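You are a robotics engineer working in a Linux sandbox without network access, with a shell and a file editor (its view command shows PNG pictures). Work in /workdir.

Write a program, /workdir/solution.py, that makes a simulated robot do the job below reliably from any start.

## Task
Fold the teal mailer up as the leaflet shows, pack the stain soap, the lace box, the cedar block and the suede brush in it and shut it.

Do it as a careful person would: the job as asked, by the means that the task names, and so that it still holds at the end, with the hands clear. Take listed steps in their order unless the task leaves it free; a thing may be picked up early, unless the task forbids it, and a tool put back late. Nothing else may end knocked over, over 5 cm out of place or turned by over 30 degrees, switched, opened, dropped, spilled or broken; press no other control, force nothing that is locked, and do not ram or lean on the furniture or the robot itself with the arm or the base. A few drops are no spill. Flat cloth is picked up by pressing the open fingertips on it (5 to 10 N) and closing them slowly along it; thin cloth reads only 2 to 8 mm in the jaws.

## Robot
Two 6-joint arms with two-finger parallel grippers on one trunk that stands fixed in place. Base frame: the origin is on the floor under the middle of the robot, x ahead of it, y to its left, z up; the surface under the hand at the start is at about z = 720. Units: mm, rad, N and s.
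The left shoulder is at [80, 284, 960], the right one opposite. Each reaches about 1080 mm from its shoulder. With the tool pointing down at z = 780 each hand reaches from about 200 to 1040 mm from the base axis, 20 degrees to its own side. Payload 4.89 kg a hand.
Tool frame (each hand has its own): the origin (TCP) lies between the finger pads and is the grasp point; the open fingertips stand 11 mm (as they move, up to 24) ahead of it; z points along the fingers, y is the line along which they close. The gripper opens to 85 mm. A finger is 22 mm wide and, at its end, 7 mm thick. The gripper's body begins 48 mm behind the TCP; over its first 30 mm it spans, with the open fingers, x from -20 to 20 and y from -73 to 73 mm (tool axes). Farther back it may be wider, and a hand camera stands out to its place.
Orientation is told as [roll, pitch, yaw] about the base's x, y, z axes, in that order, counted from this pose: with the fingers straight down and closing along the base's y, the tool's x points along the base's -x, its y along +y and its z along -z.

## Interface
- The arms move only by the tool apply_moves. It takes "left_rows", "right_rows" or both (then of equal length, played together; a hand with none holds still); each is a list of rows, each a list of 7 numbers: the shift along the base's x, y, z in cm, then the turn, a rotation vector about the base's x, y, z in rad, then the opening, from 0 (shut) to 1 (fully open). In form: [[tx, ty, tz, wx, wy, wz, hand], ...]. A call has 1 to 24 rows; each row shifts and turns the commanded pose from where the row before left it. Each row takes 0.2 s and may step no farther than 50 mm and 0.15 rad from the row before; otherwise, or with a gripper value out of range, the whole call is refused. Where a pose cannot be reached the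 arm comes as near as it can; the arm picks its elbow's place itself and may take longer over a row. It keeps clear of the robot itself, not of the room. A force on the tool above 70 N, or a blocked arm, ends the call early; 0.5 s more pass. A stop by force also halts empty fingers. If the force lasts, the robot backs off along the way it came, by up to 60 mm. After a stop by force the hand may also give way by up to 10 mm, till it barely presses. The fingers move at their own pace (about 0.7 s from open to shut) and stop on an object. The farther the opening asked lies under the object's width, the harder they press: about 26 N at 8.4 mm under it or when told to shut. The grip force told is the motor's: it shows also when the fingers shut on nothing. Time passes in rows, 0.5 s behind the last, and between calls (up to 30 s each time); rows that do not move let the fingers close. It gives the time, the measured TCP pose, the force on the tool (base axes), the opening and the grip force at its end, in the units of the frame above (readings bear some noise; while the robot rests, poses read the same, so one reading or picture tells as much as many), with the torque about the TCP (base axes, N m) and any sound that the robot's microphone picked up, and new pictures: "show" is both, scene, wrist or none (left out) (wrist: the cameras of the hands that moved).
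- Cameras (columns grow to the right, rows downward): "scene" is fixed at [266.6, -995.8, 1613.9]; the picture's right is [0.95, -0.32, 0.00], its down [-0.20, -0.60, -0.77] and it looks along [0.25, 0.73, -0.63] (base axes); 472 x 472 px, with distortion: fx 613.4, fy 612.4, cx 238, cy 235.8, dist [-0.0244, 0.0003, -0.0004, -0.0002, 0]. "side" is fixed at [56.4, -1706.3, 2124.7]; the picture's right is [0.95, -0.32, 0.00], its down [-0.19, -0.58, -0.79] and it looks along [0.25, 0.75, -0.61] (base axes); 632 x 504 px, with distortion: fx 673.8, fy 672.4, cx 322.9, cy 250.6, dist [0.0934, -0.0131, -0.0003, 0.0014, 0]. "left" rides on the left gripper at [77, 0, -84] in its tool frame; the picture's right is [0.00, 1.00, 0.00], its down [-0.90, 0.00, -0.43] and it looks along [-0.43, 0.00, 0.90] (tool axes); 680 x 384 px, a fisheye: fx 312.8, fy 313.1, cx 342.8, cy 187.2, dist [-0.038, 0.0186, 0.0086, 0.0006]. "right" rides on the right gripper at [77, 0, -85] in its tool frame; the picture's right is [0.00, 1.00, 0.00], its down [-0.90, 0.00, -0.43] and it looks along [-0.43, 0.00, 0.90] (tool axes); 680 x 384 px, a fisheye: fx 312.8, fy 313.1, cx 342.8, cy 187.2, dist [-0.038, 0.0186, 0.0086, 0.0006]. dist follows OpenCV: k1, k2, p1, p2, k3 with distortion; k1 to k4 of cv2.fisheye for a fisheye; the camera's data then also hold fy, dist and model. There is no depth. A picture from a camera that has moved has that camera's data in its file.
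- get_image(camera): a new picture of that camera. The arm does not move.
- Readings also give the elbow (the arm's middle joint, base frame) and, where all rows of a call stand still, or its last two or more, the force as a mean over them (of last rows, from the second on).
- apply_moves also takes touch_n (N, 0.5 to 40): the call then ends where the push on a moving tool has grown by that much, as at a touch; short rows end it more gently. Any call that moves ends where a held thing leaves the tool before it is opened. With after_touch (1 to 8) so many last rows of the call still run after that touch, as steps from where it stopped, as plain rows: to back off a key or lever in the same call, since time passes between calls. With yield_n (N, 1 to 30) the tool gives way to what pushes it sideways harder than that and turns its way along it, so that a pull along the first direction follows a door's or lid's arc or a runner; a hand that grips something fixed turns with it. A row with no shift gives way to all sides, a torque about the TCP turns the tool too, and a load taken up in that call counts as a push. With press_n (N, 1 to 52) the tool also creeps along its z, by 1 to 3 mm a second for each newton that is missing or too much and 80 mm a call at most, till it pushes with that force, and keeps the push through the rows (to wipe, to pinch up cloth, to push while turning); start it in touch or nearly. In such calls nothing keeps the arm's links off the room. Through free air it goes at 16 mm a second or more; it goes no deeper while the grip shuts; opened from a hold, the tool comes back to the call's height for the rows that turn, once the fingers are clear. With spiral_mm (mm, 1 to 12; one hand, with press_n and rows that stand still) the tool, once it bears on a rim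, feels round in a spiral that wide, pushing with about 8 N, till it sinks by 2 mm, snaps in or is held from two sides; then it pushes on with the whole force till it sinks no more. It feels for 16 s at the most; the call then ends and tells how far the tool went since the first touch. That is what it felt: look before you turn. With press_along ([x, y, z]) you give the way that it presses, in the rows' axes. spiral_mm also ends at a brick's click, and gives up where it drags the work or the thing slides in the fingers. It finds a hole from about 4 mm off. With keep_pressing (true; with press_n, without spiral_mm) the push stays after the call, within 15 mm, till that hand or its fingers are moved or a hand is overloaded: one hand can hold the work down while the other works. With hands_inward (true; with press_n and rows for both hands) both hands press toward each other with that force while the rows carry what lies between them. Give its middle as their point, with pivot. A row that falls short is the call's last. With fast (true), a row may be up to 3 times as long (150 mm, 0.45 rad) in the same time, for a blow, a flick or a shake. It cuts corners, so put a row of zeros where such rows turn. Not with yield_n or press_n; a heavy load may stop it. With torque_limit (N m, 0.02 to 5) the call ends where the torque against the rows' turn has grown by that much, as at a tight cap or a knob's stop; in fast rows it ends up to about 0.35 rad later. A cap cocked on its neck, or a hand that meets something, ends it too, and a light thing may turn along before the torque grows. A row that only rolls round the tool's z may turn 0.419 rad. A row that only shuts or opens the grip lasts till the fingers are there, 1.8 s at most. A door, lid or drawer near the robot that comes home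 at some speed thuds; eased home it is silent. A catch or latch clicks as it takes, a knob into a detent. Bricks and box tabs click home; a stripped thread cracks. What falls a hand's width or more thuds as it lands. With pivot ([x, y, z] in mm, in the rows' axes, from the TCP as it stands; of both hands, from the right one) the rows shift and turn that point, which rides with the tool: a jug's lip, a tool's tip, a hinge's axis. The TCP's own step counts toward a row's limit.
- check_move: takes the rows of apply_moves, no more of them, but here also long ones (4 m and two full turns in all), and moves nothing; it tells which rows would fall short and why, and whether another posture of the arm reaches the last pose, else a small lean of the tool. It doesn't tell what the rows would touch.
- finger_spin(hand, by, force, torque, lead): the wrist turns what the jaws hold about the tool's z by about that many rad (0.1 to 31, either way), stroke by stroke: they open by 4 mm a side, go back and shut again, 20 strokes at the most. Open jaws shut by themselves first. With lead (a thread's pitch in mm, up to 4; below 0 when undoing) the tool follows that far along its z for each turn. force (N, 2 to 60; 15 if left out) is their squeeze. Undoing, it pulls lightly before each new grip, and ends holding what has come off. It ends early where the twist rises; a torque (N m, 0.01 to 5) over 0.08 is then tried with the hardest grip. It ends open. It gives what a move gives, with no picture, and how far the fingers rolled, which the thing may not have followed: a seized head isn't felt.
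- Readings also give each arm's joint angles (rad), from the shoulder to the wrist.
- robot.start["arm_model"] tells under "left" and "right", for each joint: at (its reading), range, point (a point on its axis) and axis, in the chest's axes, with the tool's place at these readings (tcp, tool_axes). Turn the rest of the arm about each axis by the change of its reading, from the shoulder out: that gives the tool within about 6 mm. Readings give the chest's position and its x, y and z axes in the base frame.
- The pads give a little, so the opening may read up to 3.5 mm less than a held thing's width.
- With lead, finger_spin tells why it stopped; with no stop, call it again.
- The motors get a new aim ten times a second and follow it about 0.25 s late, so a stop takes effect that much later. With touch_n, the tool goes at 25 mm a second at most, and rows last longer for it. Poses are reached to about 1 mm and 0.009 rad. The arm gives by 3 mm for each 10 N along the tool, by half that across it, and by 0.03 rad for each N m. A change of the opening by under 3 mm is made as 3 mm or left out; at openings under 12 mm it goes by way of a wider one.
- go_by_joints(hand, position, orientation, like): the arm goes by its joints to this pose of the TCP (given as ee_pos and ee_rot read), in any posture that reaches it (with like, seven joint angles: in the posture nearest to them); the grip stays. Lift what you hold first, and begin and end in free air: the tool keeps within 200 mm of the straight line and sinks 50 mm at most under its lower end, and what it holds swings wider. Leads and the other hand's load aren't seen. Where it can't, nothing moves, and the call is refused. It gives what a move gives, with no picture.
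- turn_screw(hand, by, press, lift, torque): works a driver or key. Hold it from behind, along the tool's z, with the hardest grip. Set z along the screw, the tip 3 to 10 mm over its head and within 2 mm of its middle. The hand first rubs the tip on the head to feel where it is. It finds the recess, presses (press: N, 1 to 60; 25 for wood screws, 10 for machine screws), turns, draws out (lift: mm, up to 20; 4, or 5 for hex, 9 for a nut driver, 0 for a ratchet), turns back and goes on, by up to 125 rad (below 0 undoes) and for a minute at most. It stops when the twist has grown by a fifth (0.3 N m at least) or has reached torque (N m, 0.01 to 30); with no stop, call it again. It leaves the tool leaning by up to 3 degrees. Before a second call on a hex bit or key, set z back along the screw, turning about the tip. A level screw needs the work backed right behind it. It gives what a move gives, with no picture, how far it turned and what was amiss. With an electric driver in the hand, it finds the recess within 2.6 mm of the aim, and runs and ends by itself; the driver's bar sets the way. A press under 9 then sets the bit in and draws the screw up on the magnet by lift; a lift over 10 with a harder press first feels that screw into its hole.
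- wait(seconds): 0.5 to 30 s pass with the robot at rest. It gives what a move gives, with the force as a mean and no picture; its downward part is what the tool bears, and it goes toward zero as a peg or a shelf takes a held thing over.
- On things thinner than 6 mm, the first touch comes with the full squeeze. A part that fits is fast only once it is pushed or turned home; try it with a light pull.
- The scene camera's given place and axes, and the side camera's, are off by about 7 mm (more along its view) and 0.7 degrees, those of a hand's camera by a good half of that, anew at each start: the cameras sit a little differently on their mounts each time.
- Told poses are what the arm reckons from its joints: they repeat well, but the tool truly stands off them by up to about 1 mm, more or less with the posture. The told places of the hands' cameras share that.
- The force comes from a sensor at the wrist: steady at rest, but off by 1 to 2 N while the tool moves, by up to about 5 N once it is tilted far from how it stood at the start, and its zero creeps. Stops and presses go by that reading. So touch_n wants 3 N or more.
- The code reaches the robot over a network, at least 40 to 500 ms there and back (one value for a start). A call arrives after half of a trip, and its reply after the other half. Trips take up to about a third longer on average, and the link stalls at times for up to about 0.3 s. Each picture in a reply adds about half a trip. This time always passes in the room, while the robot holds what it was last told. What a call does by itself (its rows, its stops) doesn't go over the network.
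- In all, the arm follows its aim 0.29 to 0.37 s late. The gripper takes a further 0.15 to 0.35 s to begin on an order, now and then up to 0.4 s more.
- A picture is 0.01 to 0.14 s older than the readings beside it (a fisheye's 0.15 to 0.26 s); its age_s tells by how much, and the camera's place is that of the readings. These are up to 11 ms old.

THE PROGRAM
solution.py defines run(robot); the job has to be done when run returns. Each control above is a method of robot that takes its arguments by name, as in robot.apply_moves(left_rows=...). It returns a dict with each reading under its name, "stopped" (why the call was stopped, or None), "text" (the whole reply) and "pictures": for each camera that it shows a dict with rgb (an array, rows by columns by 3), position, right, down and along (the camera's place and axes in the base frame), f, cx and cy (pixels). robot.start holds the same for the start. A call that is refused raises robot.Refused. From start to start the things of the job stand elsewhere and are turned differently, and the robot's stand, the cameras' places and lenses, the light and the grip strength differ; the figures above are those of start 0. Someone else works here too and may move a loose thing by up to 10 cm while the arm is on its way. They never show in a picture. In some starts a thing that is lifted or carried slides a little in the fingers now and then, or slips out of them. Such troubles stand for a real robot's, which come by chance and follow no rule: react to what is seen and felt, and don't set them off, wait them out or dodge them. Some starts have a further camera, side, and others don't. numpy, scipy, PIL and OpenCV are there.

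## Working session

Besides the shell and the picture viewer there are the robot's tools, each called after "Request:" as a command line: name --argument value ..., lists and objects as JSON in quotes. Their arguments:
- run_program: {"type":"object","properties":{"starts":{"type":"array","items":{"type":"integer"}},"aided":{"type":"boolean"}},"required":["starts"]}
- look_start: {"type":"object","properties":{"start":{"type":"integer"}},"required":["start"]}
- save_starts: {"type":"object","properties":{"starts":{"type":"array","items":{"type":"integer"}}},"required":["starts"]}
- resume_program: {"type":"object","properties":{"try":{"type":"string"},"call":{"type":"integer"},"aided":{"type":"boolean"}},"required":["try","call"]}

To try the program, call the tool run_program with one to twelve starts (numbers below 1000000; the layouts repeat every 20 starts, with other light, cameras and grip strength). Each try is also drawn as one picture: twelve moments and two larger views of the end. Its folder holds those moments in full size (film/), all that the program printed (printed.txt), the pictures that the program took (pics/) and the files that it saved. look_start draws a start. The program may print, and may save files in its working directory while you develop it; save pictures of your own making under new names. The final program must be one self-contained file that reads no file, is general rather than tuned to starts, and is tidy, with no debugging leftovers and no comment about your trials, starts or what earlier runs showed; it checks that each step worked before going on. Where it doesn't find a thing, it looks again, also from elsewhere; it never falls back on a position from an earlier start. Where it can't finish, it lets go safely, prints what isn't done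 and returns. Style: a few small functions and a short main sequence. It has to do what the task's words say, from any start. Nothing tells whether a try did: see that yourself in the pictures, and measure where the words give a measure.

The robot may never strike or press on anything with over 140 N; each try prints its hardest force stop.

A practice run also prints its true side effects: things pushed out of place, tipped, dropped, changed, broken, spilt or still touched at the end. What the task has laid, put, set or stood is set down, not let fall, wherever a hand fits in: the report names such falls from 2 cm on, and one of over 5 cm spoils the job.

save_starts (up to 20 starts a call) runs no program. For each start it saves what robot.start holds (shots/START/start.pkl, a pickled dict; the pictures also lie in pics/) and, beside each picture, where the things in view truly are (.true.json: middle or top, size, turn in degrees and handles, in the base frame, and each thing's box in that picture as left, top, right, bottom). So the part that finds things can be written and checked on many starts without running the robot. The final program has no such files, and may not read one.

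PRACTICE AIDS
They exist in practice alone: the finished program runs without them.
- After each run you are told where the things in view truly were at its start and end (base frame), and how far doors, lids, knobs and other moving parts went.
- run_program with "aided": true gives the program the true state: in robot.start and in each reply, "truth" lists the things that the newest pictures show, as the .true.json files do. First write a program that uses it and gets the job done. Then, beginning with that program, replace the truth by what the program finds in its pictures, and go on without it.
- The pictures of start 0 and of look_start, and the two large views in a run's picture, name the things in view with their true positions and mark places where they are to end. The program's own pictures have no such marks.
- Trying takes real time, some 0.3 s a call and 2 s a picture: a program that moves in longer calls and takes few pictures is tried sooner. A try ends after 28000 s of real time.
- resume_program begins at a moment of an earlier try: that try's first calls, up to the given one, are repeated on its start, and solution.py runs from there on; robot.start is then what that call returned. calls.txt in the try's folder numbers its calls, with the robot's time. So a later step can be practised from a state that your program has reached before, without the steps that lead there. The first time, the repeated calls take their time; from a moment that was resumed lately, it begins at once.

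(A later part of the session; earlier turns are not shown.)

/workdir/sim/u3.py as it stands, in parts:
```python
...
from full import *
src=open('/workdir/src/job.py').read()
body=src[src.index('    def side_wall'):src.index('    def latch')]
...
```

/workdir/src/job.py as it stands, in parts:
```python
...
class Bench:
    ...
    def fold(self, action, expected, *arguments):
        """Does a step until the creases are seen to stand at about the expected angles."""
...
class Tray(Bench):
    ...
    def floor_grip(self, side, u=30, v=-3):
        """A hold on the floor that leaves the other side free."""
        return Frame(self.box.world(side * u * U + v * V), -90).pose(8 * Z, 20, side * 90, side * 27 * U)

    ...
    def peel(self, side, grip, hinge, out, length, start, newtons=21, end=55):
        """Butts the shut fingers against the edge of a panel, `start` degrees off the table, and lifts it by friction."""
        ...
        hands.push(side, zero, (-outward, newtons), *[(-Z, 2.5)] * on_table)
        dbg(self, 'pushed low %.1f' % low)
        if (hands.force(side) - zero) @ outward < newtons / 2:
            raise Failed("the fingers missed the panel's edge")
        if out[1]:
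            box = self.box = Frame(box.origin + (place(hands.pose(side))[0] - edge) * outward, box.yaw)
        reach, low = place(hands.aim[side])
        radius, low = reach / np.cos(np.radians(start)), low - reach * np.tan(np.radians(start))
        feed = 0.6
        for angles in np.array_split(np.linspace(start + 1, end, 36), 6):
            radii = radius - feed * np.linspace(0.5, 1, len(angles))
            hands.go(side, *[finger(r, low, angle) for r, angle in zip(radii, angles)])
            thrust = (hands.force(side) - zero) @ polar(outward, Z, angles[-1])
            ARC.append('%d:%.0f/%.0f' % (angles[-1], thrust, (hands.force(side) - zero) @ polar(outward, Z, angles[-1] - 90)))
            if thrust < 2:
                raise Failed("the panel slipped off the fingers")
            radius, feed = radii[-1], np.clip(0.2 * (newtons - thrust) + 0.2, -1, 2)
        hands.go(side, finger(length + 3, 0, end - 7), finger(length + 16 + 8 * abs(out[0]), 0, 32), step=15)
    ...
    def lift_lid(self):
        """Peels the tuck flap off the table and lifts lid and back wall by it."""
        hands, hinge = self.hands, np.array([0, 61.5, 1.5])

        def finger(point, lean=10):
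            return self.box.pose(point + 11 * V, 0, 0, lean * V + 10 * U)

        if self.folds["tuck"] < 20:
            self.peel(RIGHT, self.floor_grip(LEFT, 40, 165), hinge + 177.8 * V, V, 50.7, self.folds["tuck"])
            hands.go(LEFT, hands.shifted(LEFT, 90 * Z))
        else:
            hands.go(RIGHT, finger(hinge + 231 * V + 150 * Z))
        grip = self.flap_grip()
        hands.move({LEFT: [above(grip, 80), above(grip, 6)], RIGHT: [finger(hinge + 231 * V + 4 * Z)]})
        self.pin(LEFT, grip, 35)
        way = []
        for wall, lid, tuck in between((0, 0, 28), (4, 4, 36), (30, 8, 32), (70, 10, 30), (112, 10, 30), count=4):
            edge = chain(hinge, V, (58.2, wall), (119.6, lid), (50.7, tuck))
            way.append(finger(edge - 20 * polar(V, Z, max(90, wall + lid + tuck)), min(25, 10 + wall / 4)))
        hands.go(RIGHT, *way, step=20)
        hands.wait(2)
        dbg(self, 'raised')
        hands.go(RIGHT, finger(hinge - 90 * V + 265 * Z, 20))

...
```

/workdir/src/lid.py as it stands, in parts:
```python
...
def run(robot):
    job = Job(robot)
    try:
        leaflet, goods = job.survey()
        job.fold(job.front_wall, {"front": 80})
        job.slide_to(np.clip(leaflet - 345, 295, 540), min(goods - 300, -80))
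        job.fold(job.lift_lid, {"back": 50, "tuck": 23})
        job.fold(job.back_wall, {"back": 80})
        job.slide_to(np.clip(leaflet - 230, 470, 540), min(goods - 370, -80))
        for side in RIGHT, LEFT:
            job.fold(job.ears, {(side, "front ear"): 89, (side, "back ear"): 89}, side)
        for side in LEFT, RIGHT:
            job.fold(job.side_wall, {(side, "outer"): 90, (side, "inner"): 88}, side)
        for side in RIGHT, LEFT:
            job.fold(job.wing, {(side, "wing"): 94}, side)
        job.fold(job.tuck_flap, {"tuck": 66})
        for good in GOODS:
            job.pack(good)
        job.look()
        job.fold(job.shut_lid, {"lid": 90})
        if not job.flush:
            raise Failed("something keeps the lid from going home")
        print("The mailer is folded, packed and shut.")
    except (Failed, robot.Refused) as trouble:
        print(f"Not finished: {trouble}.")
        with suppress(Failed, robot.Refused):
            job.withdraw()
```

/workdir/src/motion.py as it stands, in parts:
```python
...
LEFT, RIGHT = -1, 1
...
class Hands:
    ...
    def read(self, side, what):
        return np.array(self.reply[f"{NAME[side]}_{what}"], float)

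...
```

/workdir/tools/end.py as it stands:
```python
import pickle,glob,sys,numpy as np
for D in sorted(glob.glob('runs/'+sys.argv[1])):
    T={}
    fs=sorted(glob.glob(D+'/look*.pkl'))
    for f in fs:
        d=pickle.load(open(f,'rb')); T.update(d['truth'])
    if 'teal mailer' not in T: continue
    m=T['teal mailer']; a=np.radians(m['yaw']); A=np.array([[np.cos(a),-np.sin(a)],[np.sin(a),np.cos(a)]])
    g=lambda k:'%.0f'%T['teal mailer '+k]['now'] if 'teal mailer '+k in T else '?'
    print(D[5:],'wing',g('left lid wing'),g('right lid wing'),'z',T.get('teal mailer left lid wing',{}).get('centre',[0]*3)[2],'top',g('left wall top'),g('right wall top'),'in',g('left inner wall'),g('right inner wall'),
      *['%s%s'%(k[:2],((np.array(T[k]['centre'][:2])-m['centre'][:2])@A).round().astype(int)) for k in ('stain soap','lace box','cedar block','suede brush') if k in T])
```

View /tmp/a.png

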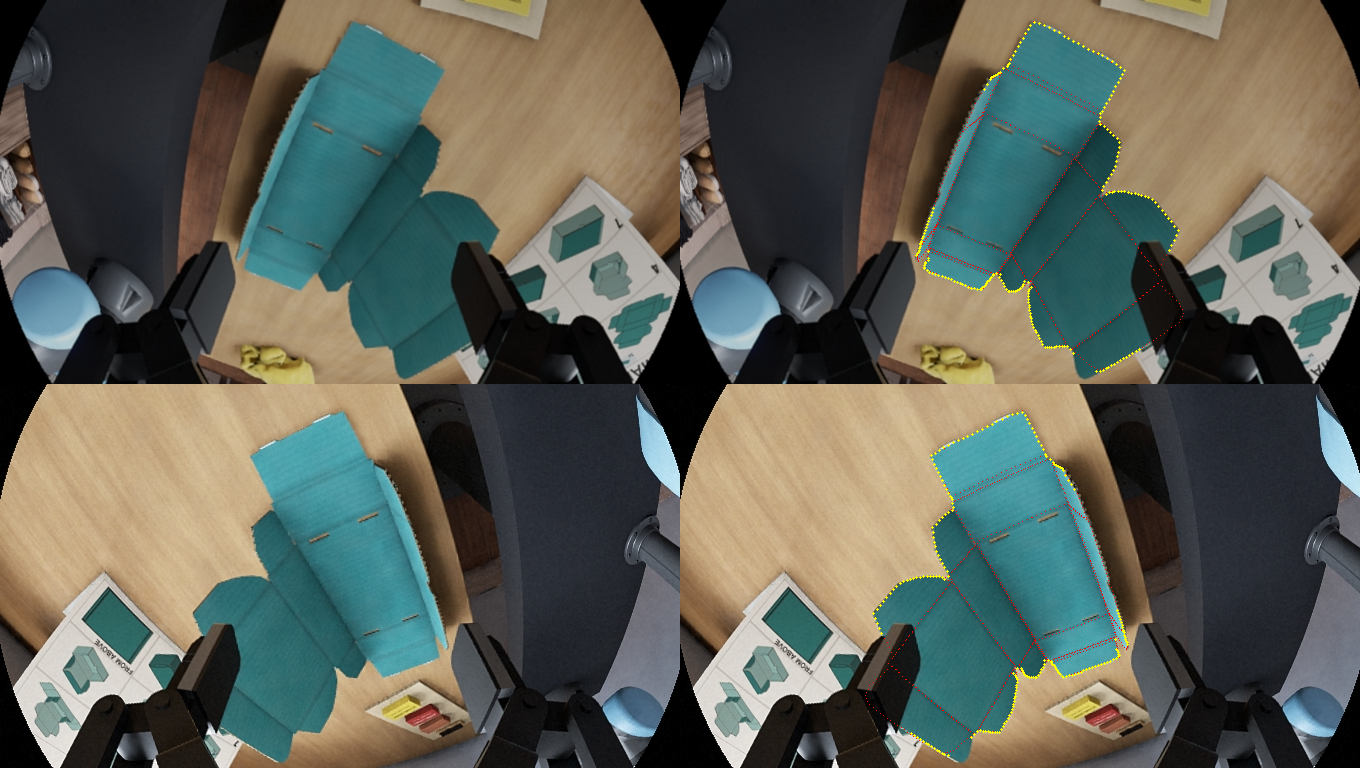

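```bash
cd /workdir && for d in runs/048_* runs/049_* runs/052_* runs/055_*; do echo -n "$(basename $d): "; awk '/look#/{if(/FW=[78]/) exit} /pushed|peeled|slipped|STOP.*force/' $d/log.txt | grep -v 'held thing' | sed 's/\[ */[/g; s/  */ /g' | awk '{ if ($1=="pushed") printf "low%s ", $3; else if ($1=="STOP") printf "STOP "; else { s=""; for(i=1;i<=NF;i++) if ($i ~ /^[0-9]+:/) s=s" "$i; printf "%s%s ; ", s, ($1=="FAILED"?" SLIP":"") } }'; echo; done
```

```text
048_start0: low-0.6  8:18/5 17:20/8 27:20/9 36:23/8 45:25/8 55:23/7 ; 
048_start1: low-1.0  8:17/2 17:17/6 27:17/6 36:21/6 45:23/6 55:22/6 ; 
048_start14: low-0.6  8:21/4 17:20/7 27:21/7 36:23/7 45:24/6 55:22/6 ; 
048_start15: low-0.5  8:20/3 17:20/6 27:22/6 36:22/6 45:22/6 55:22/5 ; 
048_start19: low-0.3  8:14/4 17:18/8 27:22/10 36:24/10 45:25/9 55:26/8 ; 
048_start4: low-3.0  8:14/3 17:19/6 27:21/8 36:24/8 45:17/5 55:10/4 ; 
049_start1: STOP low-0.9  8:18/4 17:19/7 27:21/8 36:24/9 45:23/8 55:24/7 ; 
049_start23: low-0.8  8:20/4 17:20/8 27:23/7 36:24/8 45:25/7 55:6/5 ; 
049_start29: STOP low0.4  8:19/3 17:21/6 27:21/7 36:25/7 45:24/7 55:23/7 ; 
049_start31: low-0.7 STOP  8:1/1 SLIP ; low-0.7  8:20/3 17:18/5 27:21/7 36:24/7 45:22/6 55:24/5 ; 
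049_start38: low-0.5  8:17/4 17:19/7 27:20/8 36:23/8 45:28/8 55:26/8 ; 
049_start42: low-0.8  8:14/4 17:20/7 27:21/8 36:25/8 45:25/7 55:26/6 ; 
052_start38: STOP low-0.6  8:18/3 17:19/6 27:21/8 36:24/8 45:26/7 55:25/6 ; 
052_start47: low-1.0  8:16/3 17:19/7 27:21/8 36:25/8 45:24/8 55:25/8 ; 
052_start56: low-1.5  8:16/3 17:18/7 27:22/8 36:22/7 45:24/7 55:25/6 ; 
052_start66: low-0.3  8:15/4 17:19/7 27:20/8 36:24/8 45:24/7 55:23/6 ; 
052_start70: low-0.7  8:19/4 17:17/6 27:20/7 36:23/9 45:25/8 55:26/7 ; 
052_start73: low-0.7  8:16/4 17:18/7 27:21/8 36:22/9 45:24/8 55:25/7 ; 
055_start70: low-0.7  8:19/3 17:19/6 27:15/7 36:21/8 45:24/8 55:27/8 ; 
055_start82: STOP low-0.0  8:21/4 17:20/7 27:23/7 36:25/7 45:26/6 55:22/5 ; 
055_start85: low-3.0  8:1/0 SLIP ; low0.8  8:15/3 17:16/6 27:20/9 36:23/10 45:26/10 55:27/10 ; 
055_start87: low-0.5  8:18/3 17:16/6 27:0/-0 SLIP ; low-0.5  8:14/4 17:17/7 27:20/8 36:-0/1 SLIP ; low-0.7  8:14/2 17:16/4 27:19/6 36:19/5 45:12/5 55:6/5 ; 
055_start93: low-0.3  8:17/4 17:20/7 27:15/7 36:24/9 45:24/8 55:25/8 ; 
055_start96: low-0.5  8:17/4 17:18/7 27:21/9 36:23/8 45:25/9 55:25/7 ; 
```

```bash
cd /workdir && for d in 049_start1 049_start29 049_start31 052_start38 055_start82; do grep -v 'held thing' runs/$d/log.txt | sed 's/\[ */[/g; s/  */ /g' | grep -B1 -A2 'STOP.*force' | cut -c1-210; done; sed -n 14,40p runs/055_start82/calls.txt | tr '\n' ';'
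```

```text
gauged#1 t=17 n=261 at [378 -123] -70 err [-0.2 -0.5] -0.4 cams [-1.4 3.7 4.1 0.2 -0. -0. ] [2.4 4.8 0.1 -0.1 -0.2 0.1] foot 709/?
 STOP t=38 stopped in row 1 (right hand): the force on the tool passed its limit at 70 N (the reading
 pushed low -0.9 t=44 |l [-22 -124 0] F[-3 -19 4] g0 |r [-8 41 7] F[4 0 42] g22 
 peeled t=57 |l [-21 -136 39] F[-1 0 0] g0 |r [-8 35 7] F[3 4 42] g22 8:18/4 17:19/7 27:21/8 36:24/9 45:23/8 55:24/7
gauged#1 t=16 n=250 at [347 -114] -76 err [-0. -0.2] 0.2 cams [-0. 6.2 3.4 0.3 0. -0.1] [2.4 3.3 11.5 -0.2 -0.3 0.2] foot 666/?
 STOP t=39 stopped in row 1 (right hand): the force on the tool passed its limit at 70 N (the reading
 pushed low 0.4 t=43 |l [-22 -124 1] F[-2 -21 2] g0 |r [-9 41 7] F[2 4 42] g22 
 peeled t=57 |l [-21 -137 39] F[1 0 0] g0 |r [-9 34 7] F[1 5 41] g21 8:19/3 17:21/6 27:21/7 36:25/7 45:24/7 55:23/7
 pushed low -0.7 t=37 |l [-21 -128 0] F[-1 -19 3] g0 |r [-9 41 7] F[6 0 42] g20 
 STOP t=39 stopped in row 6 (right hand): the force on the tool passed its limit at 70 N (the reading
 FAILED the panel slipped off the fingers t=43 |l [-21 -123 8] F[0 -1 -1] g0 |r [-10 38 7] F[7 0 46] g21 8:1/1
look#2 t=50 n=272 at [419 -35] -116 err [-0.3 0.6] -0.3 moved [3 1] FW=0/1
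gauged#1 t=16 n=237 at [341 -114] -116 err [-0.5 -0.5] 0.5 cams [-1.8 3.4 3.2 0.1 0.4 0.3] [3.9 2.9 1.1 -0. -0. 0.2] foot 692/?
 STOP t=40 stopped in row 1 (right hand): the force on the tool passed its limit at 70 N (the reading
 pushed low -0.6 t=49 |l [-22 -124 1] F[-2 -22 3] g0 |r [-9 41 7] F[8 3 44] g19 
 peeled t=63 |l [-21 -136 39] F[0 0 0] g0 |r [-9 34 7] F[8 5 42] g20 8:18/3 17:19/6 27:21/8 36:24/8 45:26/7 55:25/6
gauged#1 t=14 n=249 at [336 -192] -124 err [-0. -1.1] -0.2 cams [-0.1 1. 2.9 0. 0.1 0.1] [3.1 3. 1.5 -0.2 -0. 0.1] foot 623/?
 STOP t=32 stopped in row 1 (right hand): the force on the tool passed its limit at 70 N (the reading
 pushed low -0.0 t=37 |l [-21 -129 1] F[-1 -20 3] g0 |r [-10 41 7] F[5 4 46] g24 
 peeled t=50 |l [-22 -136 39] F[0 0 0] g0 |r [-10 39 7] F[5 6 46] g24 8:21/4 17:20/7 27:23/7 36:25/7 45:26/6 55:22/5
14 22.6 s apply_moves;15 23.6 s apply_moves;16 26.3 s apply_moves;17 27.2 s apply_moves;18 29.1 s apply_moves;19 30.0 s apply_moves;20 31.0 s apply_moves;21 31.9 s apply_moves;22 34.1 s apply_moves;23 35.0 s apply_moves;24 35.9 s apply_moves;25 36.8 s apply_moves;26 38.7 s apply_moves;27 40.6 s apply_moves;28 42.5 s apply_moves;29 44.4 s apply_moves;30 46.3 s apply_moves;31 48.2 s apply_moves;32 49.5 s apply_moves;33 50.8 s apply_moves;34 53.9 s apply_moves;35 54.9 s apply_moves;36 55.8 s apply_moves;37 56.7 s apply_moves;38 67.2 s wait;39 70.0 s apply_moves;40 73.2 s apply_moves;
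```

```bash
cd /workdir && python3 - <<'EOF'
import re
s=open('src/job.py').read()
s=s.replace("        feed = 0.6\n","        feed = 1.1\n")
s=s.replace('''        if self.folds["tuck"] < 20:
            self.peel(RIGHT, self.floor_grip(LEFT, 40, 165), hinge + 177.8 * V, V, 50.7, self.folds["tuck"])
''','''        if self.folds["back"] < 10 and self.folds["tuck"] < 20:
            self.peel(RIGHT, self.floor_grip(LEFT, 40, 165), hinge + 177.8 * V, V, 50.7, self.folds["tuck"])
            self.folds["tuck"] = 23
''')
open('src/job.py','w').write(s)
s=open('src/lid.py').read()
s=s.replace('job.fold(job.lift_lid, {"back": 50, "tuck": 23})','job.fold(job.lift_lid, {"back": 53})')
open('src/lid.py','w').write(s)
EOF
G='.' W=200 ./lg 055 93 | awk '/tuck pinched/{f=1} f' | grep -A22 'suede' | head -50; python3 tools/end.py '055_*'; G='raised' W=200 ./lg 055
```

```text
 suede#26 h=133 sc 76 at [-394 197] 1 err [-1.4 -1.9] 1 z737
 suede#27 h=53 sc 83 at [-395 196] 1 err [-1.4 -0.9] 1 z737
 suede#28 h=28 sc 84 at [-396 196] 1 err [-1.4 0.1] 1 z737
 surface 729.0 tilt 0 span 30 t=691 |l [-395 196 9] F[-2 0 1] g52 |r [332 -165 260] F[0 0 0] g85 
 lifted 21.4N t=695 |l [-397 197 35] F[-2 0 1] g30 |r [332 -165 260] F[0 0 0] g85 
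 slid 0.0 t=699 |l [-176 -40 42] F[-1 0 0] g30 |r [332 -165 260] F[0 0 0] g85 
 follow n=216 [-1.7 2 ] t=700 |l [-176 -40 42] F[-1 0 1] g30 |r [332 -165 260] F[0 0 0] g85 
 FAILED the suede brush slipped out of the fingers t=704 |l [-40 23 54] F[-1 0 2] g25 |r [331 -164 260] F[0 -1 0] g85 
look#29 t=709 n=173 at [547 -81] -91 err [-1.4 1.5] 0.6 moved [0 0] LWT=92/85 LIW=88/94
 suede#30 h=0 NOT SEEN [508.0, 83.0, 728.0]
 suede#31 h=0 NOT SEEN [508.0, 83.0, 728.0]
 suede#32 h=0 sc 62 at [-164 -41] 1 err [0 -0.1] -1 z728
 suede#33 h=133 sc 71 at [-164 -44] 4 err [-3 -0.2] 2 z728
 suede#34 h=53 sc 65 at [-164 -43] 4 err [-2 -0.2] 2 z728
 suede#35 h=28 sc 56 at [-164 -43] 1 err [-2 -0.2] -1 z728
 surface 720.1 tilt 0 span 30 t=742 |l [-163 -43 0] F[-1 0 1] g52 |r [332 -165 260] F[0 0 0] g85 
 lifted 21.2N t=744 |l [-164 -43 27] F[-1 0 0] g30 |r [332 -165 260] F[0 0 0] g85 
 slid 0.0 t=746 |l [-175 -40 42] F[-2 1 0] g30 |r [332 -165 260] F[0 0 0] g85 
 follow n=217 [-0.6 1.6] t=748 |l [-175 -40 42] F[-2 1 0] g30 |r [332 -165 260] F[0 0 0] g85 
 down 1 t=757 |l [-40 31 10] F[-1 0 4] g30 |r [332 -165 260] F[0 0 0] g85 
 suede#36 h=0 sc 73 at [-43 31] -2 err [-2.3 2 ] -2 z731
look#37 t=768 n=170 at [547 -81] -91 err [-1.4 1.6] 0.5 moved [0 0] LWT=92/85 LIW=88/94
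 lid 48 t=784 |l [-16 -34 132] F[-1 0 2] g72 |r [103 -28 57] F[0 -5 35] g37 
 home t=798 |l [-16 -58 55] F[-2 4 17] g53 |r [103 -27 57] F[0 -4 35] g37 
look#38 t=805 n=127 at [548 -81] -90 err [-1.1 1.2] 0.3 moved [0 0] LID=119/? LWT=92/85 LIW=88/94
The mailer is folded, packed and shut.
055_start70 wing 0 0 z 819.0 top -0 -0 in 0 0 st[-328   52] la[-395   20] ce[-468    3] su[-535  -29]
055_start82 wing 94 95 z 756.0 top 90 91 in 89 89 st[35 30] la[ 39 -27] ce[-38 -28] su[-39  32]
055_start85 wing 94 97 z 756.0 top 91 92 in 88 87 st[35 27] la[ 36 -26] ce[-37 -30] su[-41  30]
055_start87 wing 94 97 z 756.0 top 91 89 in 88 91 st[34 26] la[ 35 -27] ce[-38 -27] su[-40  32]
055_start93 wing 95 94 z 756.0 top 85 89 in 94 90 st[40 27] la[ 38 -26] ce[-34 -27] su[-39  32]
055_start96 wing 95 96 z 756.0 top 90 90 in 89 89 st[35 26] la[ 37 -28] ce[-37 -27] su[-39  30]
== 055_start70
 raised t=146 |l [-177 0 6] F[0 -4 33] g85 |r [0 -39 172] F[2 1 2] g0 |box [-1 -1] -0.8 
Not finished: the mailer is not to be seen.
== 055_start82
 raised t=148 |l [-178 0 7] F[-2 -4 32] g85 |r [1 -39 171] F[-1 1 0] g0 |box [-2 -0.2] -0.9 
 raised t=326 |l [-122 26 78] F[-2 0 1] g55 |r [31 -2 7] F[0 -5 36] g21 |box [0.1 -1.2] 0.3 LIW=34 LOW=90 LWT=6
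 raised t=407 |l [-30 -2 8] F[-6 -3 34] g22 |r [122 25 78] F[2 -1 2] g56 |box [-2 0.2] -0.7 LIW=89 LOW=90 LWT=90 RIW=32 ROW=89 RWT=6
The mailer is folded, packed and shut.
== 055_start85
 raised t=182 |l [-177 1 6] F[0 -4 35] g85 |r [1 -39 171] F[1 0 2] g0 |box [-0.1 -0.1] -0.9 
 raised t=378 |l [-122 25 78] F[-1 1 1] g55 |r [31 -2 7] F[0 -6 39] g21 |box [1.8 2 ] -0.2 LIW=35 LOW=89 LWT=6
 raised t=473 |l [-30 -2 7] F[-3 -4 38] g21 |r [122 24 78] F[1 -1 1] g55 |box [0.5 1.2] 0.3 LIW=88 LOW=90 LWT=91 RIW=36 ROW=90 RWT=6
The mailer is folded, packed and shut.
== 055_start87
 raised t=252 |l [-178 1 6] F[-1 -8 35] g85 |r [0 -41 173] F[-2 0 1] g0 |box [-0.7 -0.2] -0.2 
 raised t=456 |l [-122 25 78] F[-2 -2 1] g56 |r [30 -2 7] F[1 -6 39] g22 |box [1.7 1.1] -0.2 LIW=35 LOW=89 LWT=6
 raised t=550 |l [-30 -2 7] F[-3 -8 37] g21 |r [123 25 78] F[0 -1 1] g56 |box [1.3 -0.1] -0.2 LIW=88 LOW=90 LWT=91 RIW=36 ROW=90 RWT=6
The mailer is folded, packed and shut.
== 055_start93
 raised t=155 |l [-178 -1 6] F[0 -8 34] g85 |r [0 -40 172] F[0 1 2] g0 |box [-3 0] -0.7 
 raised t=336 |l [-122 25 78] F[-2 0 3] g55 |r [30 -2 7] F[-1 -5 40] g21 |box [-1.2 2.1] 0.1 LIW=36 LOW=90 LWT=6
 raised t=418 |l [-30 -2 7] F[-2 -5 36] g21 |r [123 24 78] F[1 -1 1] g55 |box [-2.1 2.4] -0.2 LIW=94 LOW=90 LWT=86 RIW=32 ROW=89 RWT=6
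The mailer is folded, packed and shut.
== 055_start96
 raised t=166 |l [-178 0 6] F[-1 -6 35] g85 |r [0 -41 173] F[-1 0 2] g0 |box [-1.4 -0 ] 0.0 
 raised t=356 |l [-121 26 79] F[-2 1 1] g55 |r [30 -1 6] F[-1 -4 38] g22 |box [0.2 1.6] 0.3 LIW=36 LOW=90 LWT=6
 raised t=445 |l [-30 -1 7] F[-4 -5 36] g22 |r [122 24 78] F[2 -1 2] g56 |box [-1.2 1.6] -0.1 LIW=89 LOW=90 LWT=91 RIW=33 ROW=90 RWT=6
The mailer is folded, packed and shut.
```

```bash
cd /workdir && ./mk f1
```

```text
(no output)
```

Request:
run_program --starts '[100,101,103,104,106,108,109,110,111,112,114,115]' --aided true

```text
start 100: the program ran to its end; ended at 854 s after 459 calls; force stops 1, the hardest at 82 N; side effects: none; picture: runs/056_start100/film.png
truly, at the start (base frame, mm): teal mailer middle [518.0, -115.0, 721.0], turned -133.0 degrees; stain soap middle [448.0, 165.0, 738.0], turned -85.0 degrees; teal mailer inside top [521.0, -118.0, 723.0], turned -133.0 degrees; lace box middle [522.0, 176.0, 737.0], turned -91.0 degrees; cedar block middle [596.0, 170.0, 737.0], turned -85.0 degrees; suede brush middle [670.0, 180.0, 737.0], turned -91.0 degrees; goods board middle [559.0, 173.0, 724.0], turned -88.0 degrees; teal mailer lid middle [650.0, -236.0, 721.0], turned to 0.0 degrees (shut 90.0, open 0.0); teal mailer right lid wing middle [578.0, -317.0, 721.0], turned to 0.0 degrees (shut 90.0, open 0.0); teal mailer back wall middle [585.0, -176.0, 721.0], turned to -0.0 degrees (shut 90.0, open 0.0); teal mailer tuck flap middle [713.0, -294.0, 721.0], turned to -0.0 degrees (shut 90.0, open 0.0); teal mailer right back ear middle [501.0, -265.0, 721.0], turned to 0.0 degrees (shut 90.0, open 0.0); teal mailer left lid wing middle [725.0, -157.0,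 721.0], turned to 0.0 degrees (shut 90.0, open 0.0); teal mailer left back ear middle [667.0, -85.0, 721.0], turned to 0.0 degrees (shut 90.0, open 0.0); teal mailer right outer wall middle [432.0, -209.0, 721.0], turned to 0.0 degrees (shut 90.0, open 0.0); teal mailer left front ear middle [535.0, 35.0, 721.0], turned to -0.0 degrees (shut 90.0, open 0.0)
truly, at the end (base frame, mm): teal mailer middle [551.0, -209.0, 721.0], turned -91.0 degrees; stain soap middle [576.0, -248.0, 732.0], turned -90.0 degrees; teal mailer inside top [555.0, -209.0, 723.0], turned -91.0 degrees; lace box middle [523.0, -250.0, 731.0], turned -91.0 degrees; cedar block middle [521.0, -175.0, 731.0], turned -91.0 degrees; suede brush middle [581.0, -172.0, 731.0], turned -91.0 degrees; teal mailer left wall top middle [551.0, -114.0, 780.0], turned to 82.5 degrees (shut 90.0, open 0.0); teal mailer right wall top middle [550.0, -304.0, 780.0], turned to 89.9 degrees (shut 90.0, open 0.0); teal mailer left front ear middle [517.0, -114.0, 750.0], turned to 89.5 degrees (shut 90.0, open 0.0); teal mailer right front ear middle [515.0, -304.0, 750.0], turned to 89.5 degrees (shut 90.0, open 0.0); teal mailer left lid wing middle [551.0, -124.0, 756.0], turned to 96.1 degrees (shut 90.0, open 0.0); teal mailer left outer wall middle [551.0, -110.0, 751.0], turned to 89.6 degrees (shut 90.0, open 0.0); teal mailer right lid wing middle [549.0, -294.0, 756.0], turned to 94.8 degrees (shut 90.0, open 0.0); teal mailer right outer wall middle [550.0, -307.0, 751.0], turned to 89.5 degrees (shut 90.0, open 0.0); teal mailer left inner wall middle [551.0, -118.0, 752.0], turned to 96.7 degrees (shut 90.0, open 0.0); teal mailer right inner wall middle [550.0, -300.0, 751.0], turned to 89.4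 degrees (shut 90.0, open 0.0)
truly, parts that move: teal mailer lid turns from 90 (shut) to 0 (open) degrees: 0 at the start, -35.5 to 91.1 on the way, 90.9 at the end; teal mailer right lid wing turns from 90 (shut) to 0 (open) degrees: 0 at the start, 0 to 166.1 on the way, 94.8 at the end; teal mailer back wall turns from 90 (shut) to 0 (open) degrees: -0 at the start, -0.1 to 138.4 on the way, 91.3 at the end; teal mailer tuck flap turns from 90 (shut) to 0 (open) degrees: -0 at the start, -0 to 112.2 on the way, 88.7 at the end; teal mailer right back ear turns from 90 (shut) to 0 (open) degrees: 0 at the start, -5.8 to 155.6 on the way, 89.6 at the end; teal mailer left lid wing turns from 90 (shut) to 0 (open) degrees: 0 at the start, -0.2 to 169 on the way, 96.1 at the end; teal mailer left back ear turns from 90 (shut) to 0 (open) degrees: 0 at the start, -5.8 to 158.6 on the way, 89.5 at the end; teal mailer right outer wall turns from 90 (shut) to 0 (open) degrees: 0 at the start, 0 to 90.5 on the way, 89.5 at the end
front_wall: the panel slipped off the fingers
side_wall: stopped in row 1 (left hand): the force on the tool passed its limit at 82 N (the readings are from after the stop); the commanded pose is now the measured one
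The mailer is folded, packed and shut.

start 101: the program ran to its end; ended at 825 s after 437 calls; force stops 1, the hardest at 70 N; side effects: none; picture: runs/056_start101/film.png
truly, at the start (base frame, mm): teal mailer middle [377.0, -123.0, 721.0], turned -70.0 degrees; stain soap middle [516.0, 216.0, 738.0], turned 37.0 degrees; teal mailer inside top [381.0, -122.0, 723.0], turned -70.0 degrees; lace box middle [468.0, 272.0, 737.0], turned 31.0 degrees; cedar block middle [432.0, 338.0, 737.0], turned 37.0 degrees; suede brush middle [384.0, 394.0, 737.0], turned 31.0 degrees; goods board middle [450.0, 305.0, 724.0], turned 34.0 degrees; leaflet middle [809.0, -153.0, 853.0], turned -92.0 degrees; teal mailer right lid wing middle [585.0, -162.0, 721.0], turned to 0.0 degrees (shut 90.0, open 0.0); teal mailer tuck flap middle [626.0, -32.0, 721.0], turned to -0.0 degrees (shut 90.0, open 0.0); teal mailer lid middle [546.0, -61.0, 721.0], turned to -0.0 degrees (shut 90.0, open 0.0); teal mailer right back ear middle [504.0, -207.0, 721.0], turned to 0.0 degrees (shut 90.0, open 0.0); teal mailer back wall middle [463.0, -92.0, 721.0], turned to -0.0 degrees (shut 90.0, open 0.0); teal mailer left lid wing middle [510.0, 41.0, 721.0], turned to 0.0 degrees (shut 90.0, open 0.0); teal mailer right outer wall middle [422.0, -243.0, 721.0], turned to 0.0 degrees (shut 90.0, open 0.0); teal mailer left back ear middle [419.0, 22.0, 721.0], turned to 0.0 degrees (shut 90.0, open 0.0)
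truly, at the end (base frame, mm): teal mailer middle [482.0, -160.0, 721.0], turned -90.0 degrees; stain soap middle [508.0, -196.0, 732.0], turned -90.0 degrees; teal mailer inside top [486.0, -160.0, 723.0], turned -90.0 degrees; lace box middle [454.0, -197.0, 731.0], turned -91.0 degrees; teal mailer left wall top middle [483.0, -64.0, 779.0], turned to 92.4 degrees (shut 90.0, open 0.0); teal mailer right wall top middle [482.0, -255.0, 780.0], turned to 88.8 degrees (shut 90.0, open 0.0); teal mailer left front ear middle [448.0, -64.0, 750.0], turned to 89.5 degrees (shut 90.0, open 0.0); teal mailer right front ear middle [448.0, -255.0, 750.0], turned to 89.5 degrees (shut 90.0, open 0.0); teal mailer left lid wing middle [482.0, -74.0, 756.0], turned to 94.7 degrees (shut 90.0, open 0.0); teal mailer left outer wall middle [483.0, -61.0, 751.0], turned to 89.5 degrees (shut 90.0, open 0.0); teal mailer right lid wing middle [482.0, -244.0, 756.0], turned to 95.5 degrees (shut 90.0, open 0.0); teal mailer right outer wall middle [482.0, -258.0, 751.0], turned to 89.5 degrees (shut 90.0, open 0.0); teal mailer left inner wall middle [483.0, -68.0, 751.0], turned to 86.9 degrees (shut 90.0, open 0.0); teal mailer right inner wall middle [482.0, -251.0, 751.0], turned to 90.5 degrees (shut 90.0, open 0.0); teal mailer left back ear middle [516.0, -64.0, 749.0], turned to 89.6 degrees (shut 90.0, open 0.0); teal mailer right back ear middle [516.0, -255.0, 749.0], turned to 89.6 degrees (shut 90.0, open 0.0)
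truly, parts that move: teal mailer right lid wing turns from 90 (shut) to 0 (open) degrees: 0 at the start, 0 to 168.4 on the way, 95.5 at the end; teal mailer tuck flap turns from 90 (shut) to 0 (open) degrees: -0 at the start, -0 to 112.8 on the way, 88.6 at the end; teal mailer lid turns from 90 (shut) to 0 (open) degrees: -0 at the start, -37.2 to 91.2 on the way, 90.9 at the end; teal mailer right back ear turns from 90 (shut) to 0 (open) degrees: 0 at the start, -6.1 to 158.2 on the way, 89.6 at the end; teal mailer back wall turns from 90 (shut) to 0 (open) degrees: -0 at the start, -0 to 138.5 on the way, 91.2 at the end; teal mailer left lid wing turns from 90 (shut) to 0 (open) degrees: 0 at the start, 0 to 165.9 on the way, 94.7 at the end; teal mailer right outer wall turns from 90 (shut) to 0 (open) degrees: 0 at the start, 0 to 90.5 on the way, 89.5 at the end; teal mailer left back ear turns from 90 (shut) to 0 (open) degrees: 0 at the start, -6.1 to 156.7 on the way, 89.6 at the end
The mailer is folded, packed and shut.

start 103: the program ran to its end; ended at 890 s after 439 calls; force stops 1, the hardest at 70 N; side effects: none; picture: runs/056_start103/film.png
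truly, at the start (base frame, mm): teal mailer middle [408.0, -33.0, 721.0], turned -117.0 degrees; stain soap middle [382.0, 301.0, 738.0], turned -2.0 degrees; teal mailer inside top [411.0, -35.0, 723.0], turned -117.0 degrees; lace box middle [381.0, 375.0, 737.0], turned -8.0 degrees; cedar block middle [396.0, 448.0, 737.0], turned -2.0 degrees; suede brush middle [395.0, 522.0, 737.0], turned -8.0 degrees; goods board middle [388.0, 412.0, 724.0], turned -5.0 degrees; teal mailer left back ear middle [543.0, 34.0, 721.0], turned to 0.0 degrees (shut 90.0, open 0.0); teal mailer left wall top middle [481.0, 109.0, 721.0], turned to 0.0 degrees (shut 90.0, open 0.0); teal mailer left outer wall middle [467.0, 80.0, 721.0], turned to 0.0 degrees (shut 90.0, open 0.0); teal mailer left inner wall middle [496.0, 137.0, 721.0], turned to 0.0 degrees (shut 90.0, open 0.0); teal mailer left lid wing middle [618.0, -20.0, 721.0], turned to 0.0 degrees (shut 90.0, open 0.0); leaflet middle [793.0, -45.0, 853.0], turned -91.0 degrees; teal mailer back wall middle [488.0, -75.0, 721.0], turned to -0.0 degrees (shut 90.0, open 0.0); teal mailer lid middle [567.0, -116.0, 721.0], turned to 0.0 degrees (shut 90.0, open 0.0); teal mailer left front ear middle [385.0, 116.0, 721.0], turned to -0.0 degrees (shut 90.0, open 0.0)
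truly, at the end (base frame, mm): teal mailer middle [476.0, -82.0, 721.0], turned -91.0 degrees; stain soap middle [503.0, -120.0, 732.0], turned -92.0 degrees; teal mailer inside top [480.0, -82.0, 723.0], turned -91.0 degrees; lace box middle [450.0, -119.0, 731.0], turned -92.0 degrees; cedar block middle [449.0, -45.0, 731.0], turned -92.0 degrees; suede brush middle [508.0, -42.0, 731.0], turned -92.0 degrees; teal mailer left wall top middle [478.0, 13.0, 779.0], turned to 90.6 degrees (shut 90.0, open 0.0); teal mailer right wall top middle [474.0, -177.0, 779.0], turned to 91.2 degrees (shut 90.0, open 0.0); teal mailer left front ear middle [443.0, 14.0, 750.0], turned to 89.5 degrees (shut 90.0, open 0.0); teal mailer right front ear middle [440.0, -176.0, 750.0], turned to 89.5 degrees (shut 90.0, open 0.0); teal mailer left lid wing middle [477.0, 3.0, 756.0], turned to 94.9 degrees (shut 90.0, open 0.0); teal mailer left outer wall middle [478.0, 17.0, 751.0], turned to 89.5 degrees (shut 90.0, open 0.0); teal mailer right lid wing middle [474.0, -167.0, 756.0], turned to 94.8 degrees (shut 90.0, open 0.0); teal mailer right outer wall middle [474.0, -180.0, 751.0], turned to 89.5 degrees (shut 90.0, open 0.0); teal mailer left inner wall middle [478.0, 10.0, 751.0], turned to 88.7 degrees (shut 90.0, open 0.0); teal mailer right inner wall middle [474.0, -173.0, 751.0], turned to 88.0 degrees (shut 90.0, open 0.0)
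truly, parts that move: teal mailer left back ear turns from 90 (shut) to 0 (open) degrees: 0 at the start, -4.2 to 155.3 on the way, 89.5 at the end; teal mailer left wall top turns from 90 (shut) to 0 (open) degrees: 0 at the start, -0.4 to 92.1 on the way, 90.6 at the end; teal mailer left outer wall turns from 90 (shut) to 0 (open) degrees: 0 at the start, 0 to 90.8 on the way, 89.5 at the end; teal mailer left inner wall turns from 90 (shut) to 0 (open) degrees: 0 at the start, 0 to 128.5 on the way, 88.7 at the end; teal mailer left lid wing turns from 90 (shut) to 0 (open) degrees: 0 at the start, 0 to 168.4 on the way, 94.9 at the end; teal mailer back wall turns from 90 (shut) to 0 (open) degrees: -0 at the start, -0 to 137.3 on the way, 91.3 at the end; teal mailer lid turns from 90 (shut) to 0 (open) degrees: 0 at the start, -36.3 to 91.1 on the way, 90.9 at the end; teal mailer left front ear turns from 90 (shut) to 0 (open) degrees: -0 at the start, -0 to 165.9 on the way, 89.5 at the end
The mailer is folded, packed and shut.

start 104: the program ran to its end; ended at 819 s after 447 calls; force stops 0; side effects: none; picture: runs/056_start104/film.png
truly, at the start (base frame, mm): teal mailer middle [430.0, -71.0, 721.0], turned -84.0 degrees; stain soap middle [700.0, 313.0, 738.0], turned 115.0 degrees; teal mailer inside top [434.0, -71.0, 723.0], turned -84.0 degrees; lace box middle [635.0, 278.0, 737.0], turned 109.0 degrees; cedar block middle [563.0, 258.0, 737.0], turned 115.0 degrees; suede brush middle [498.0, 222.0, 737.0], turned 109.0 degrees; teal mailer back wall middle [520.0, -61.0, 721.0], turned to -0.0 degrees (shut 90.0, open 0.0); teal mailer lid middle [609.0, -52.0, 721.0], turned to 0.0 degrees (shut 90.0, open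 0.0); goods board middle [599.0, 268.0, 724.0], turned 112.0 degrees; teal mailer left lid wing middle [598.0, 56.0, 721.0], turned to 0.0 degrees (shut 90.0, open 0.0); teal mailer left back ear middle [506.0, 60.0, 721.0], turned to 0.0 degrees (shut 90.0, open 0.0); teal mailer right lid wing middle [622.0, -160.0, 721.0], turned to 0.0 degrees (shut 90.0, open 0.0); teal mailer tuck flap middle [693.0, -43.0, 721.0], turned to -0.0 degrees (shut 90.0, open 0.0); teal mailer right back ear middle [532.0, -183.0, 721.0], turned to 0.0 degrees (shut 90.0, open 0.0); teal mailer left outer wall middle [417.0, 56.0, 721.0], turned to 0.0 degrees (shut 90.0, open 0.0); teal mailer right outer wall middle [444.0, -198.0, 721.0], turned to 0.0 degrees (shut 90.0, open 0.0)
truly, at the end (base frame, mm): teal mailer middle [549.0, -144.0, 721.0], turned -91.0 degrees; stain soap middle [575.0, -180.0, 732.0], turned 89.0 degrees; teal mailer inside top [553.0, -144.0, 723.0], turned -91.0 degrees; lace box middle [523.0, -182.0, 731.0], turned 91.0 degrees; cedar block middle [522.0, -107.0, 731.0], turned 89.0 degrees; suede brush middle [580.0, -104.0, 731.0], turned 89.0 degrees; teal mailer left wall top middle [549.0, -49.0, 780.0], turned to 89.6 degrees (shut 90.0, open 0.0); teal mailer right wall top middle [548.0, -240.0, 780.0], turned to 89.8 degrees (shut 90.0, open 0.0); teal mailer left front ear middle [515.0, -49.0, 750.0], turned to 89.5 degrees (shut 90.0, open 0.0); teal mailer right front ear middle [513.0, -239.0, 750.0], turned to 89.5 degrees (shut 90.0, open 0.0); teal mailer left lid wing middle [549.0, -59.0, 756.0], turned to 94.9 degrees (shut 90.0, open 0.0); teal mailer left outer wall middle [549.0, -46.0, 751.0], turned to 89.5 degrees (shut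 90.0, open 0.0); teal mailer right lid wing middle [547.0, -229.0, 756.0], turned to 95.2 degrees (shut 90.0, open 0.0); teal mailer right outer wall middle [548.0, -243.0, 751.0], turned to 89.5 degrees (shut 90.0, open 0.0); teal mailer left inner wall middle [549.0, -53.0, 751.0], turned to 89.7 degrees (shut 90.0, open 0.0); teal mailer right inner wall middle [548.0, -236.0, 751.0], turned to 89.5 degrees (shut 90.0, open 0.0)
truly, parts that move: teal mailer back wall turns from 90 (shut) to 0 (open) degrees: -0 at the start, -0 to 137.9 on the way, 91.3 at the end; teal mailer lid turns from 90 (shut) to 0 (open) degrees: 0 at the start, -37.2 to 91 on the way, 90.9 at the end; teal mailer left lid wing turns from 90 (shut) to 0 (open) degrees: 0 at the start, 0 to 166.8 on the way, 94.9 at the end; teal mailer left back ear turns from 90 (shut) to 0 (open) degrees: 0 at the start, -5.1 to 157.9 on the way, 89.5 at the end; teal mailer right lid wing turns from 90 (shut) to 0 (open) degrees: 0 at the start, 0 to 166.7 on the way, 95.2 at the end; teal mailer tuck flap turns from 90 (shut) to 0 (open) degrees: -0 at the start, -0 to 113.3 on the way, 88.7 at the end; teal mailer right back ear turns from 90 (shut) to 0 (open) degrees: 0 at the start, -5.1 to 155.6 on the way, 89.6 at the end; teal mailer left outer wall turns from 90 (shut) to 0 (open) degrees: 0 at the start, 0 to 90.4 on the way, 89.5 at the end
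The mailer is folded, packed and shut.

start 106: the program ran to its end; ended at 967 s after 487 calls; force stops 0; side effects: none; picture: runs/056_start106/film.png
truly, at the start (base frame, mm): teal mailer middle [641.0, -176.0, 721.0], turned -93.0 degrees; stain soap middle [678.0, 164.0, 738.0], turned 19.0 degrees; teal mailer inside top [645.0, -176.0, 723.0], turned -93.0 degrees; lace box middle [649.0, 233.0, 737.0], turned 13.0 degrees; cedar block middle [636.0, 306.0, 737.0], turned 19.0 degrees; suede brush middle [608.0, 375.0, 737.0], turned 13.0 degrees; teal mailer front wall middle [551.0, -172.0, 721.0], turned to 0.0 degrees (shut 90.0, open 0.0); teal mailer right front ear middle [546.0, -294.0, 721.0], turned to -0.0 degrees (shut 90.0, open 0.0); teal mailer right outer wall middle [635.0, -303.0, 721.0], turned to 0.0 degrees (shut 90.0, open 0.0); teal mailer right wall top middle [634.0, -335.0, 721.0], turned to 0.0 degrees (shut 90.0, open 0.0); teal mailer left front ear middle [557.0, -50.0, 721.0], turned to -0.0 degrees (shut 90.0, open 0.0); teal mailer back wall middle [731.0, -180.0, 721.0], turned to -0.0 degrees (shut 90.0, open 0.0); teal mailer left outer wall middle [647.0, -48.0, 721.0], turned to 0.0 degrees (shut 90.0, open 0.0); teal mailer right inner wall middle [632.0, -367.0, 721.0], turned to 0.0 degrees (shut 90.0, open 0.0); goods board middle [643.0, 269.0, 724.0], turned 16.0 degrees; teal mailer right back ear middle [725.0, -302.0, 721.0], turned to 0.0 degrees (shut 90.0, open 0.0)
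truly, at the end (base frame, mm): teal mailer middle [549.0, -197.0, 721.0], turned -90.0 degrees; stain soap middle [576.0, -235.0, 732.0], turned -90.0 degrees; teal mailer inside top [553.0, -197.0, 723.0], turned -90.0 degrees; suede brush middle [582.0, -156.0, 731.0], turned -90.0 degrees; teal mailer right wall top middle [549.0, -292.0, 780.0], turned to 87.9 degrees (shut 90.0, open 0.0); teal mailer left wall top middle [548.0, -101.0, 779.0], turned to 92.3 degrees (shut 90.0, open 0.0); teal mailer right front ear middle [515.0, -292.0, 750.0], turned to 89.5 degrees (shut 90.0, open 0.0); teal mailer left front ear middle [514.0, -102.0, 750.0], turned to 89.5 degrees (shut 90.0, open 0.0); teal mailer left lid wing middle [548.0, -112.0, 756.0], turned to 94.9 degrees (shut 90.0, open 0.0); teal mailer right lid wing middle [549.0, -282.0, 756.0], turned to 95.1 degrees (shut 90.0, open 0.0); teal mailer left outer wall middle [548.0, -98.0, 751.0], turned to 89.5 degrees (shut 90.0, open 0.0); teal mailer right outer wall middle [549.0, -295.0, 751.0], turned to 89.5 degrees (shut 90.0, open 0.0); teal mailer right inner wall middle [549.0, -288.0, 751.0], turned to 91.4 degrees (shut 90.0, open 0.0); teal mailer left inner wall middle [548.0, -105.0, 751.0], turned to 87.0 degrees (shut 90.0, open 0.0); teal mailer left back ear middle [582.0, -101.0, 749.0], turned to 89.6 degrees (shut 90.0, open 0.0); teal mailer right back ear middle [583.0, -292.0, 749.0], turned to 89.6 degrees (shut 90.0, open 0.0)
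truly, parts that move: teal mailer front wall turns from 90 (shut) to 0 (open) degrees: 0 at the start, 0 to 135.8 on the way, 89.1 at the end; teal mailer right front ear turns from 90 (shut) to 0 (open) degrees: -0 at the start, -2.8 to 159 on the way, 89.5 at the end; teal mailer right outer wall turns from 90 (shut) to 0 (open) degrees: 0 at the start, 0 to 90.5 on the way, 89.5 at the end; teal mailer right wall top turns from 90 (shut) to 0 (open) degrees: 0 at the start, 0 to 89.3 on the way, 87.9 at the end; teal mailer left front ear turns from 90 (shut) to 0 (open) degrees: -0 at the start, -2.8 to 158.3 on the way, 89.5 at the end; teal mailer back wall turns from 90 (shut) to 0 (open) degrees: -0 at the start, -0 to 137.8 on the way, 91.3 at the end; teal mailer left outer wall turns from 90 (shut) to 0 (open) degrees: 0 at the start, 0 to 90.4 on the way, 89.5 at the end; teal mailer right inner wall turns from 90 (shut) to 0 (open) degrees: 0 at the start, 0 to 136 on the way, 91.4 at the end
pack: the stain soap slipped out of the fingers
The mailer is folded, packed and shut.

start 108: the program ran to its end; ended at 763 s after 449 calls; force stops 0; side effects: none; picture: runs/056_start108/film.png
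truly, at the start (base frame, mm): teal mailer middle [457.0, -100.0, 721.0], turned -94.0 degrees; stain soap middle [612.0, 289.0, 738.0], turned 107.0 degrees; teal mailer inside top [461.0, -100.0, 723.0], turned -94.0 degrees; lace box middle [542.0, 264.0, 737.0], turned 101.0 degrees; cedar block middle [468.0, 255.0, 737.0], turned 107.0 degrees; suede brush middle [398.0, 230.0, 737.0], turned 101.0 degrees; teal mailer back wall middle [547.0, -107.0, 721.0], turned to -0.0 degrees (shut 90.0, open 0.0); teal mailer lid middle [636.0, -113.0, 721.0], turned to 0.0 degrees (shut 90.0, open 0.0); teal mailer right back ear middle [537.0, -228.0, 721.0], turned to 0.0 degrees (shut 90.0, open 0.0); teal mailer left back ear middle [555.0, 15.0, 721.0], turned to 0.0 degrees (shut 90.0, open 0.0); goods board middle [505.0, 260.0, 724.0], turned 104.0 degrees; teal mailer right lid wing middle [629.0, -221.0, 721.0], turned to 0.0 degrees (shut 90.0, open 0.0); teal mailer left lid wing middle [645.0, -5.0, 721.0], turned to 0.0 degrees (shut 90.0, open 0.0); teal mailer right outer wall middle [448.0, -227.0, 721.0], turned to 0.0 degrees (shut 90.0, open 0.0); teal mailer left outer wall middle [466.0, 27.0, 721.0], turned to 0.0 degrees (shut 90.0, open 0.0); teal mailer tuck flap middle [721.0, -119.0, 721.0], turned to -0.0 degrees (shut 90.0, open 0.0)
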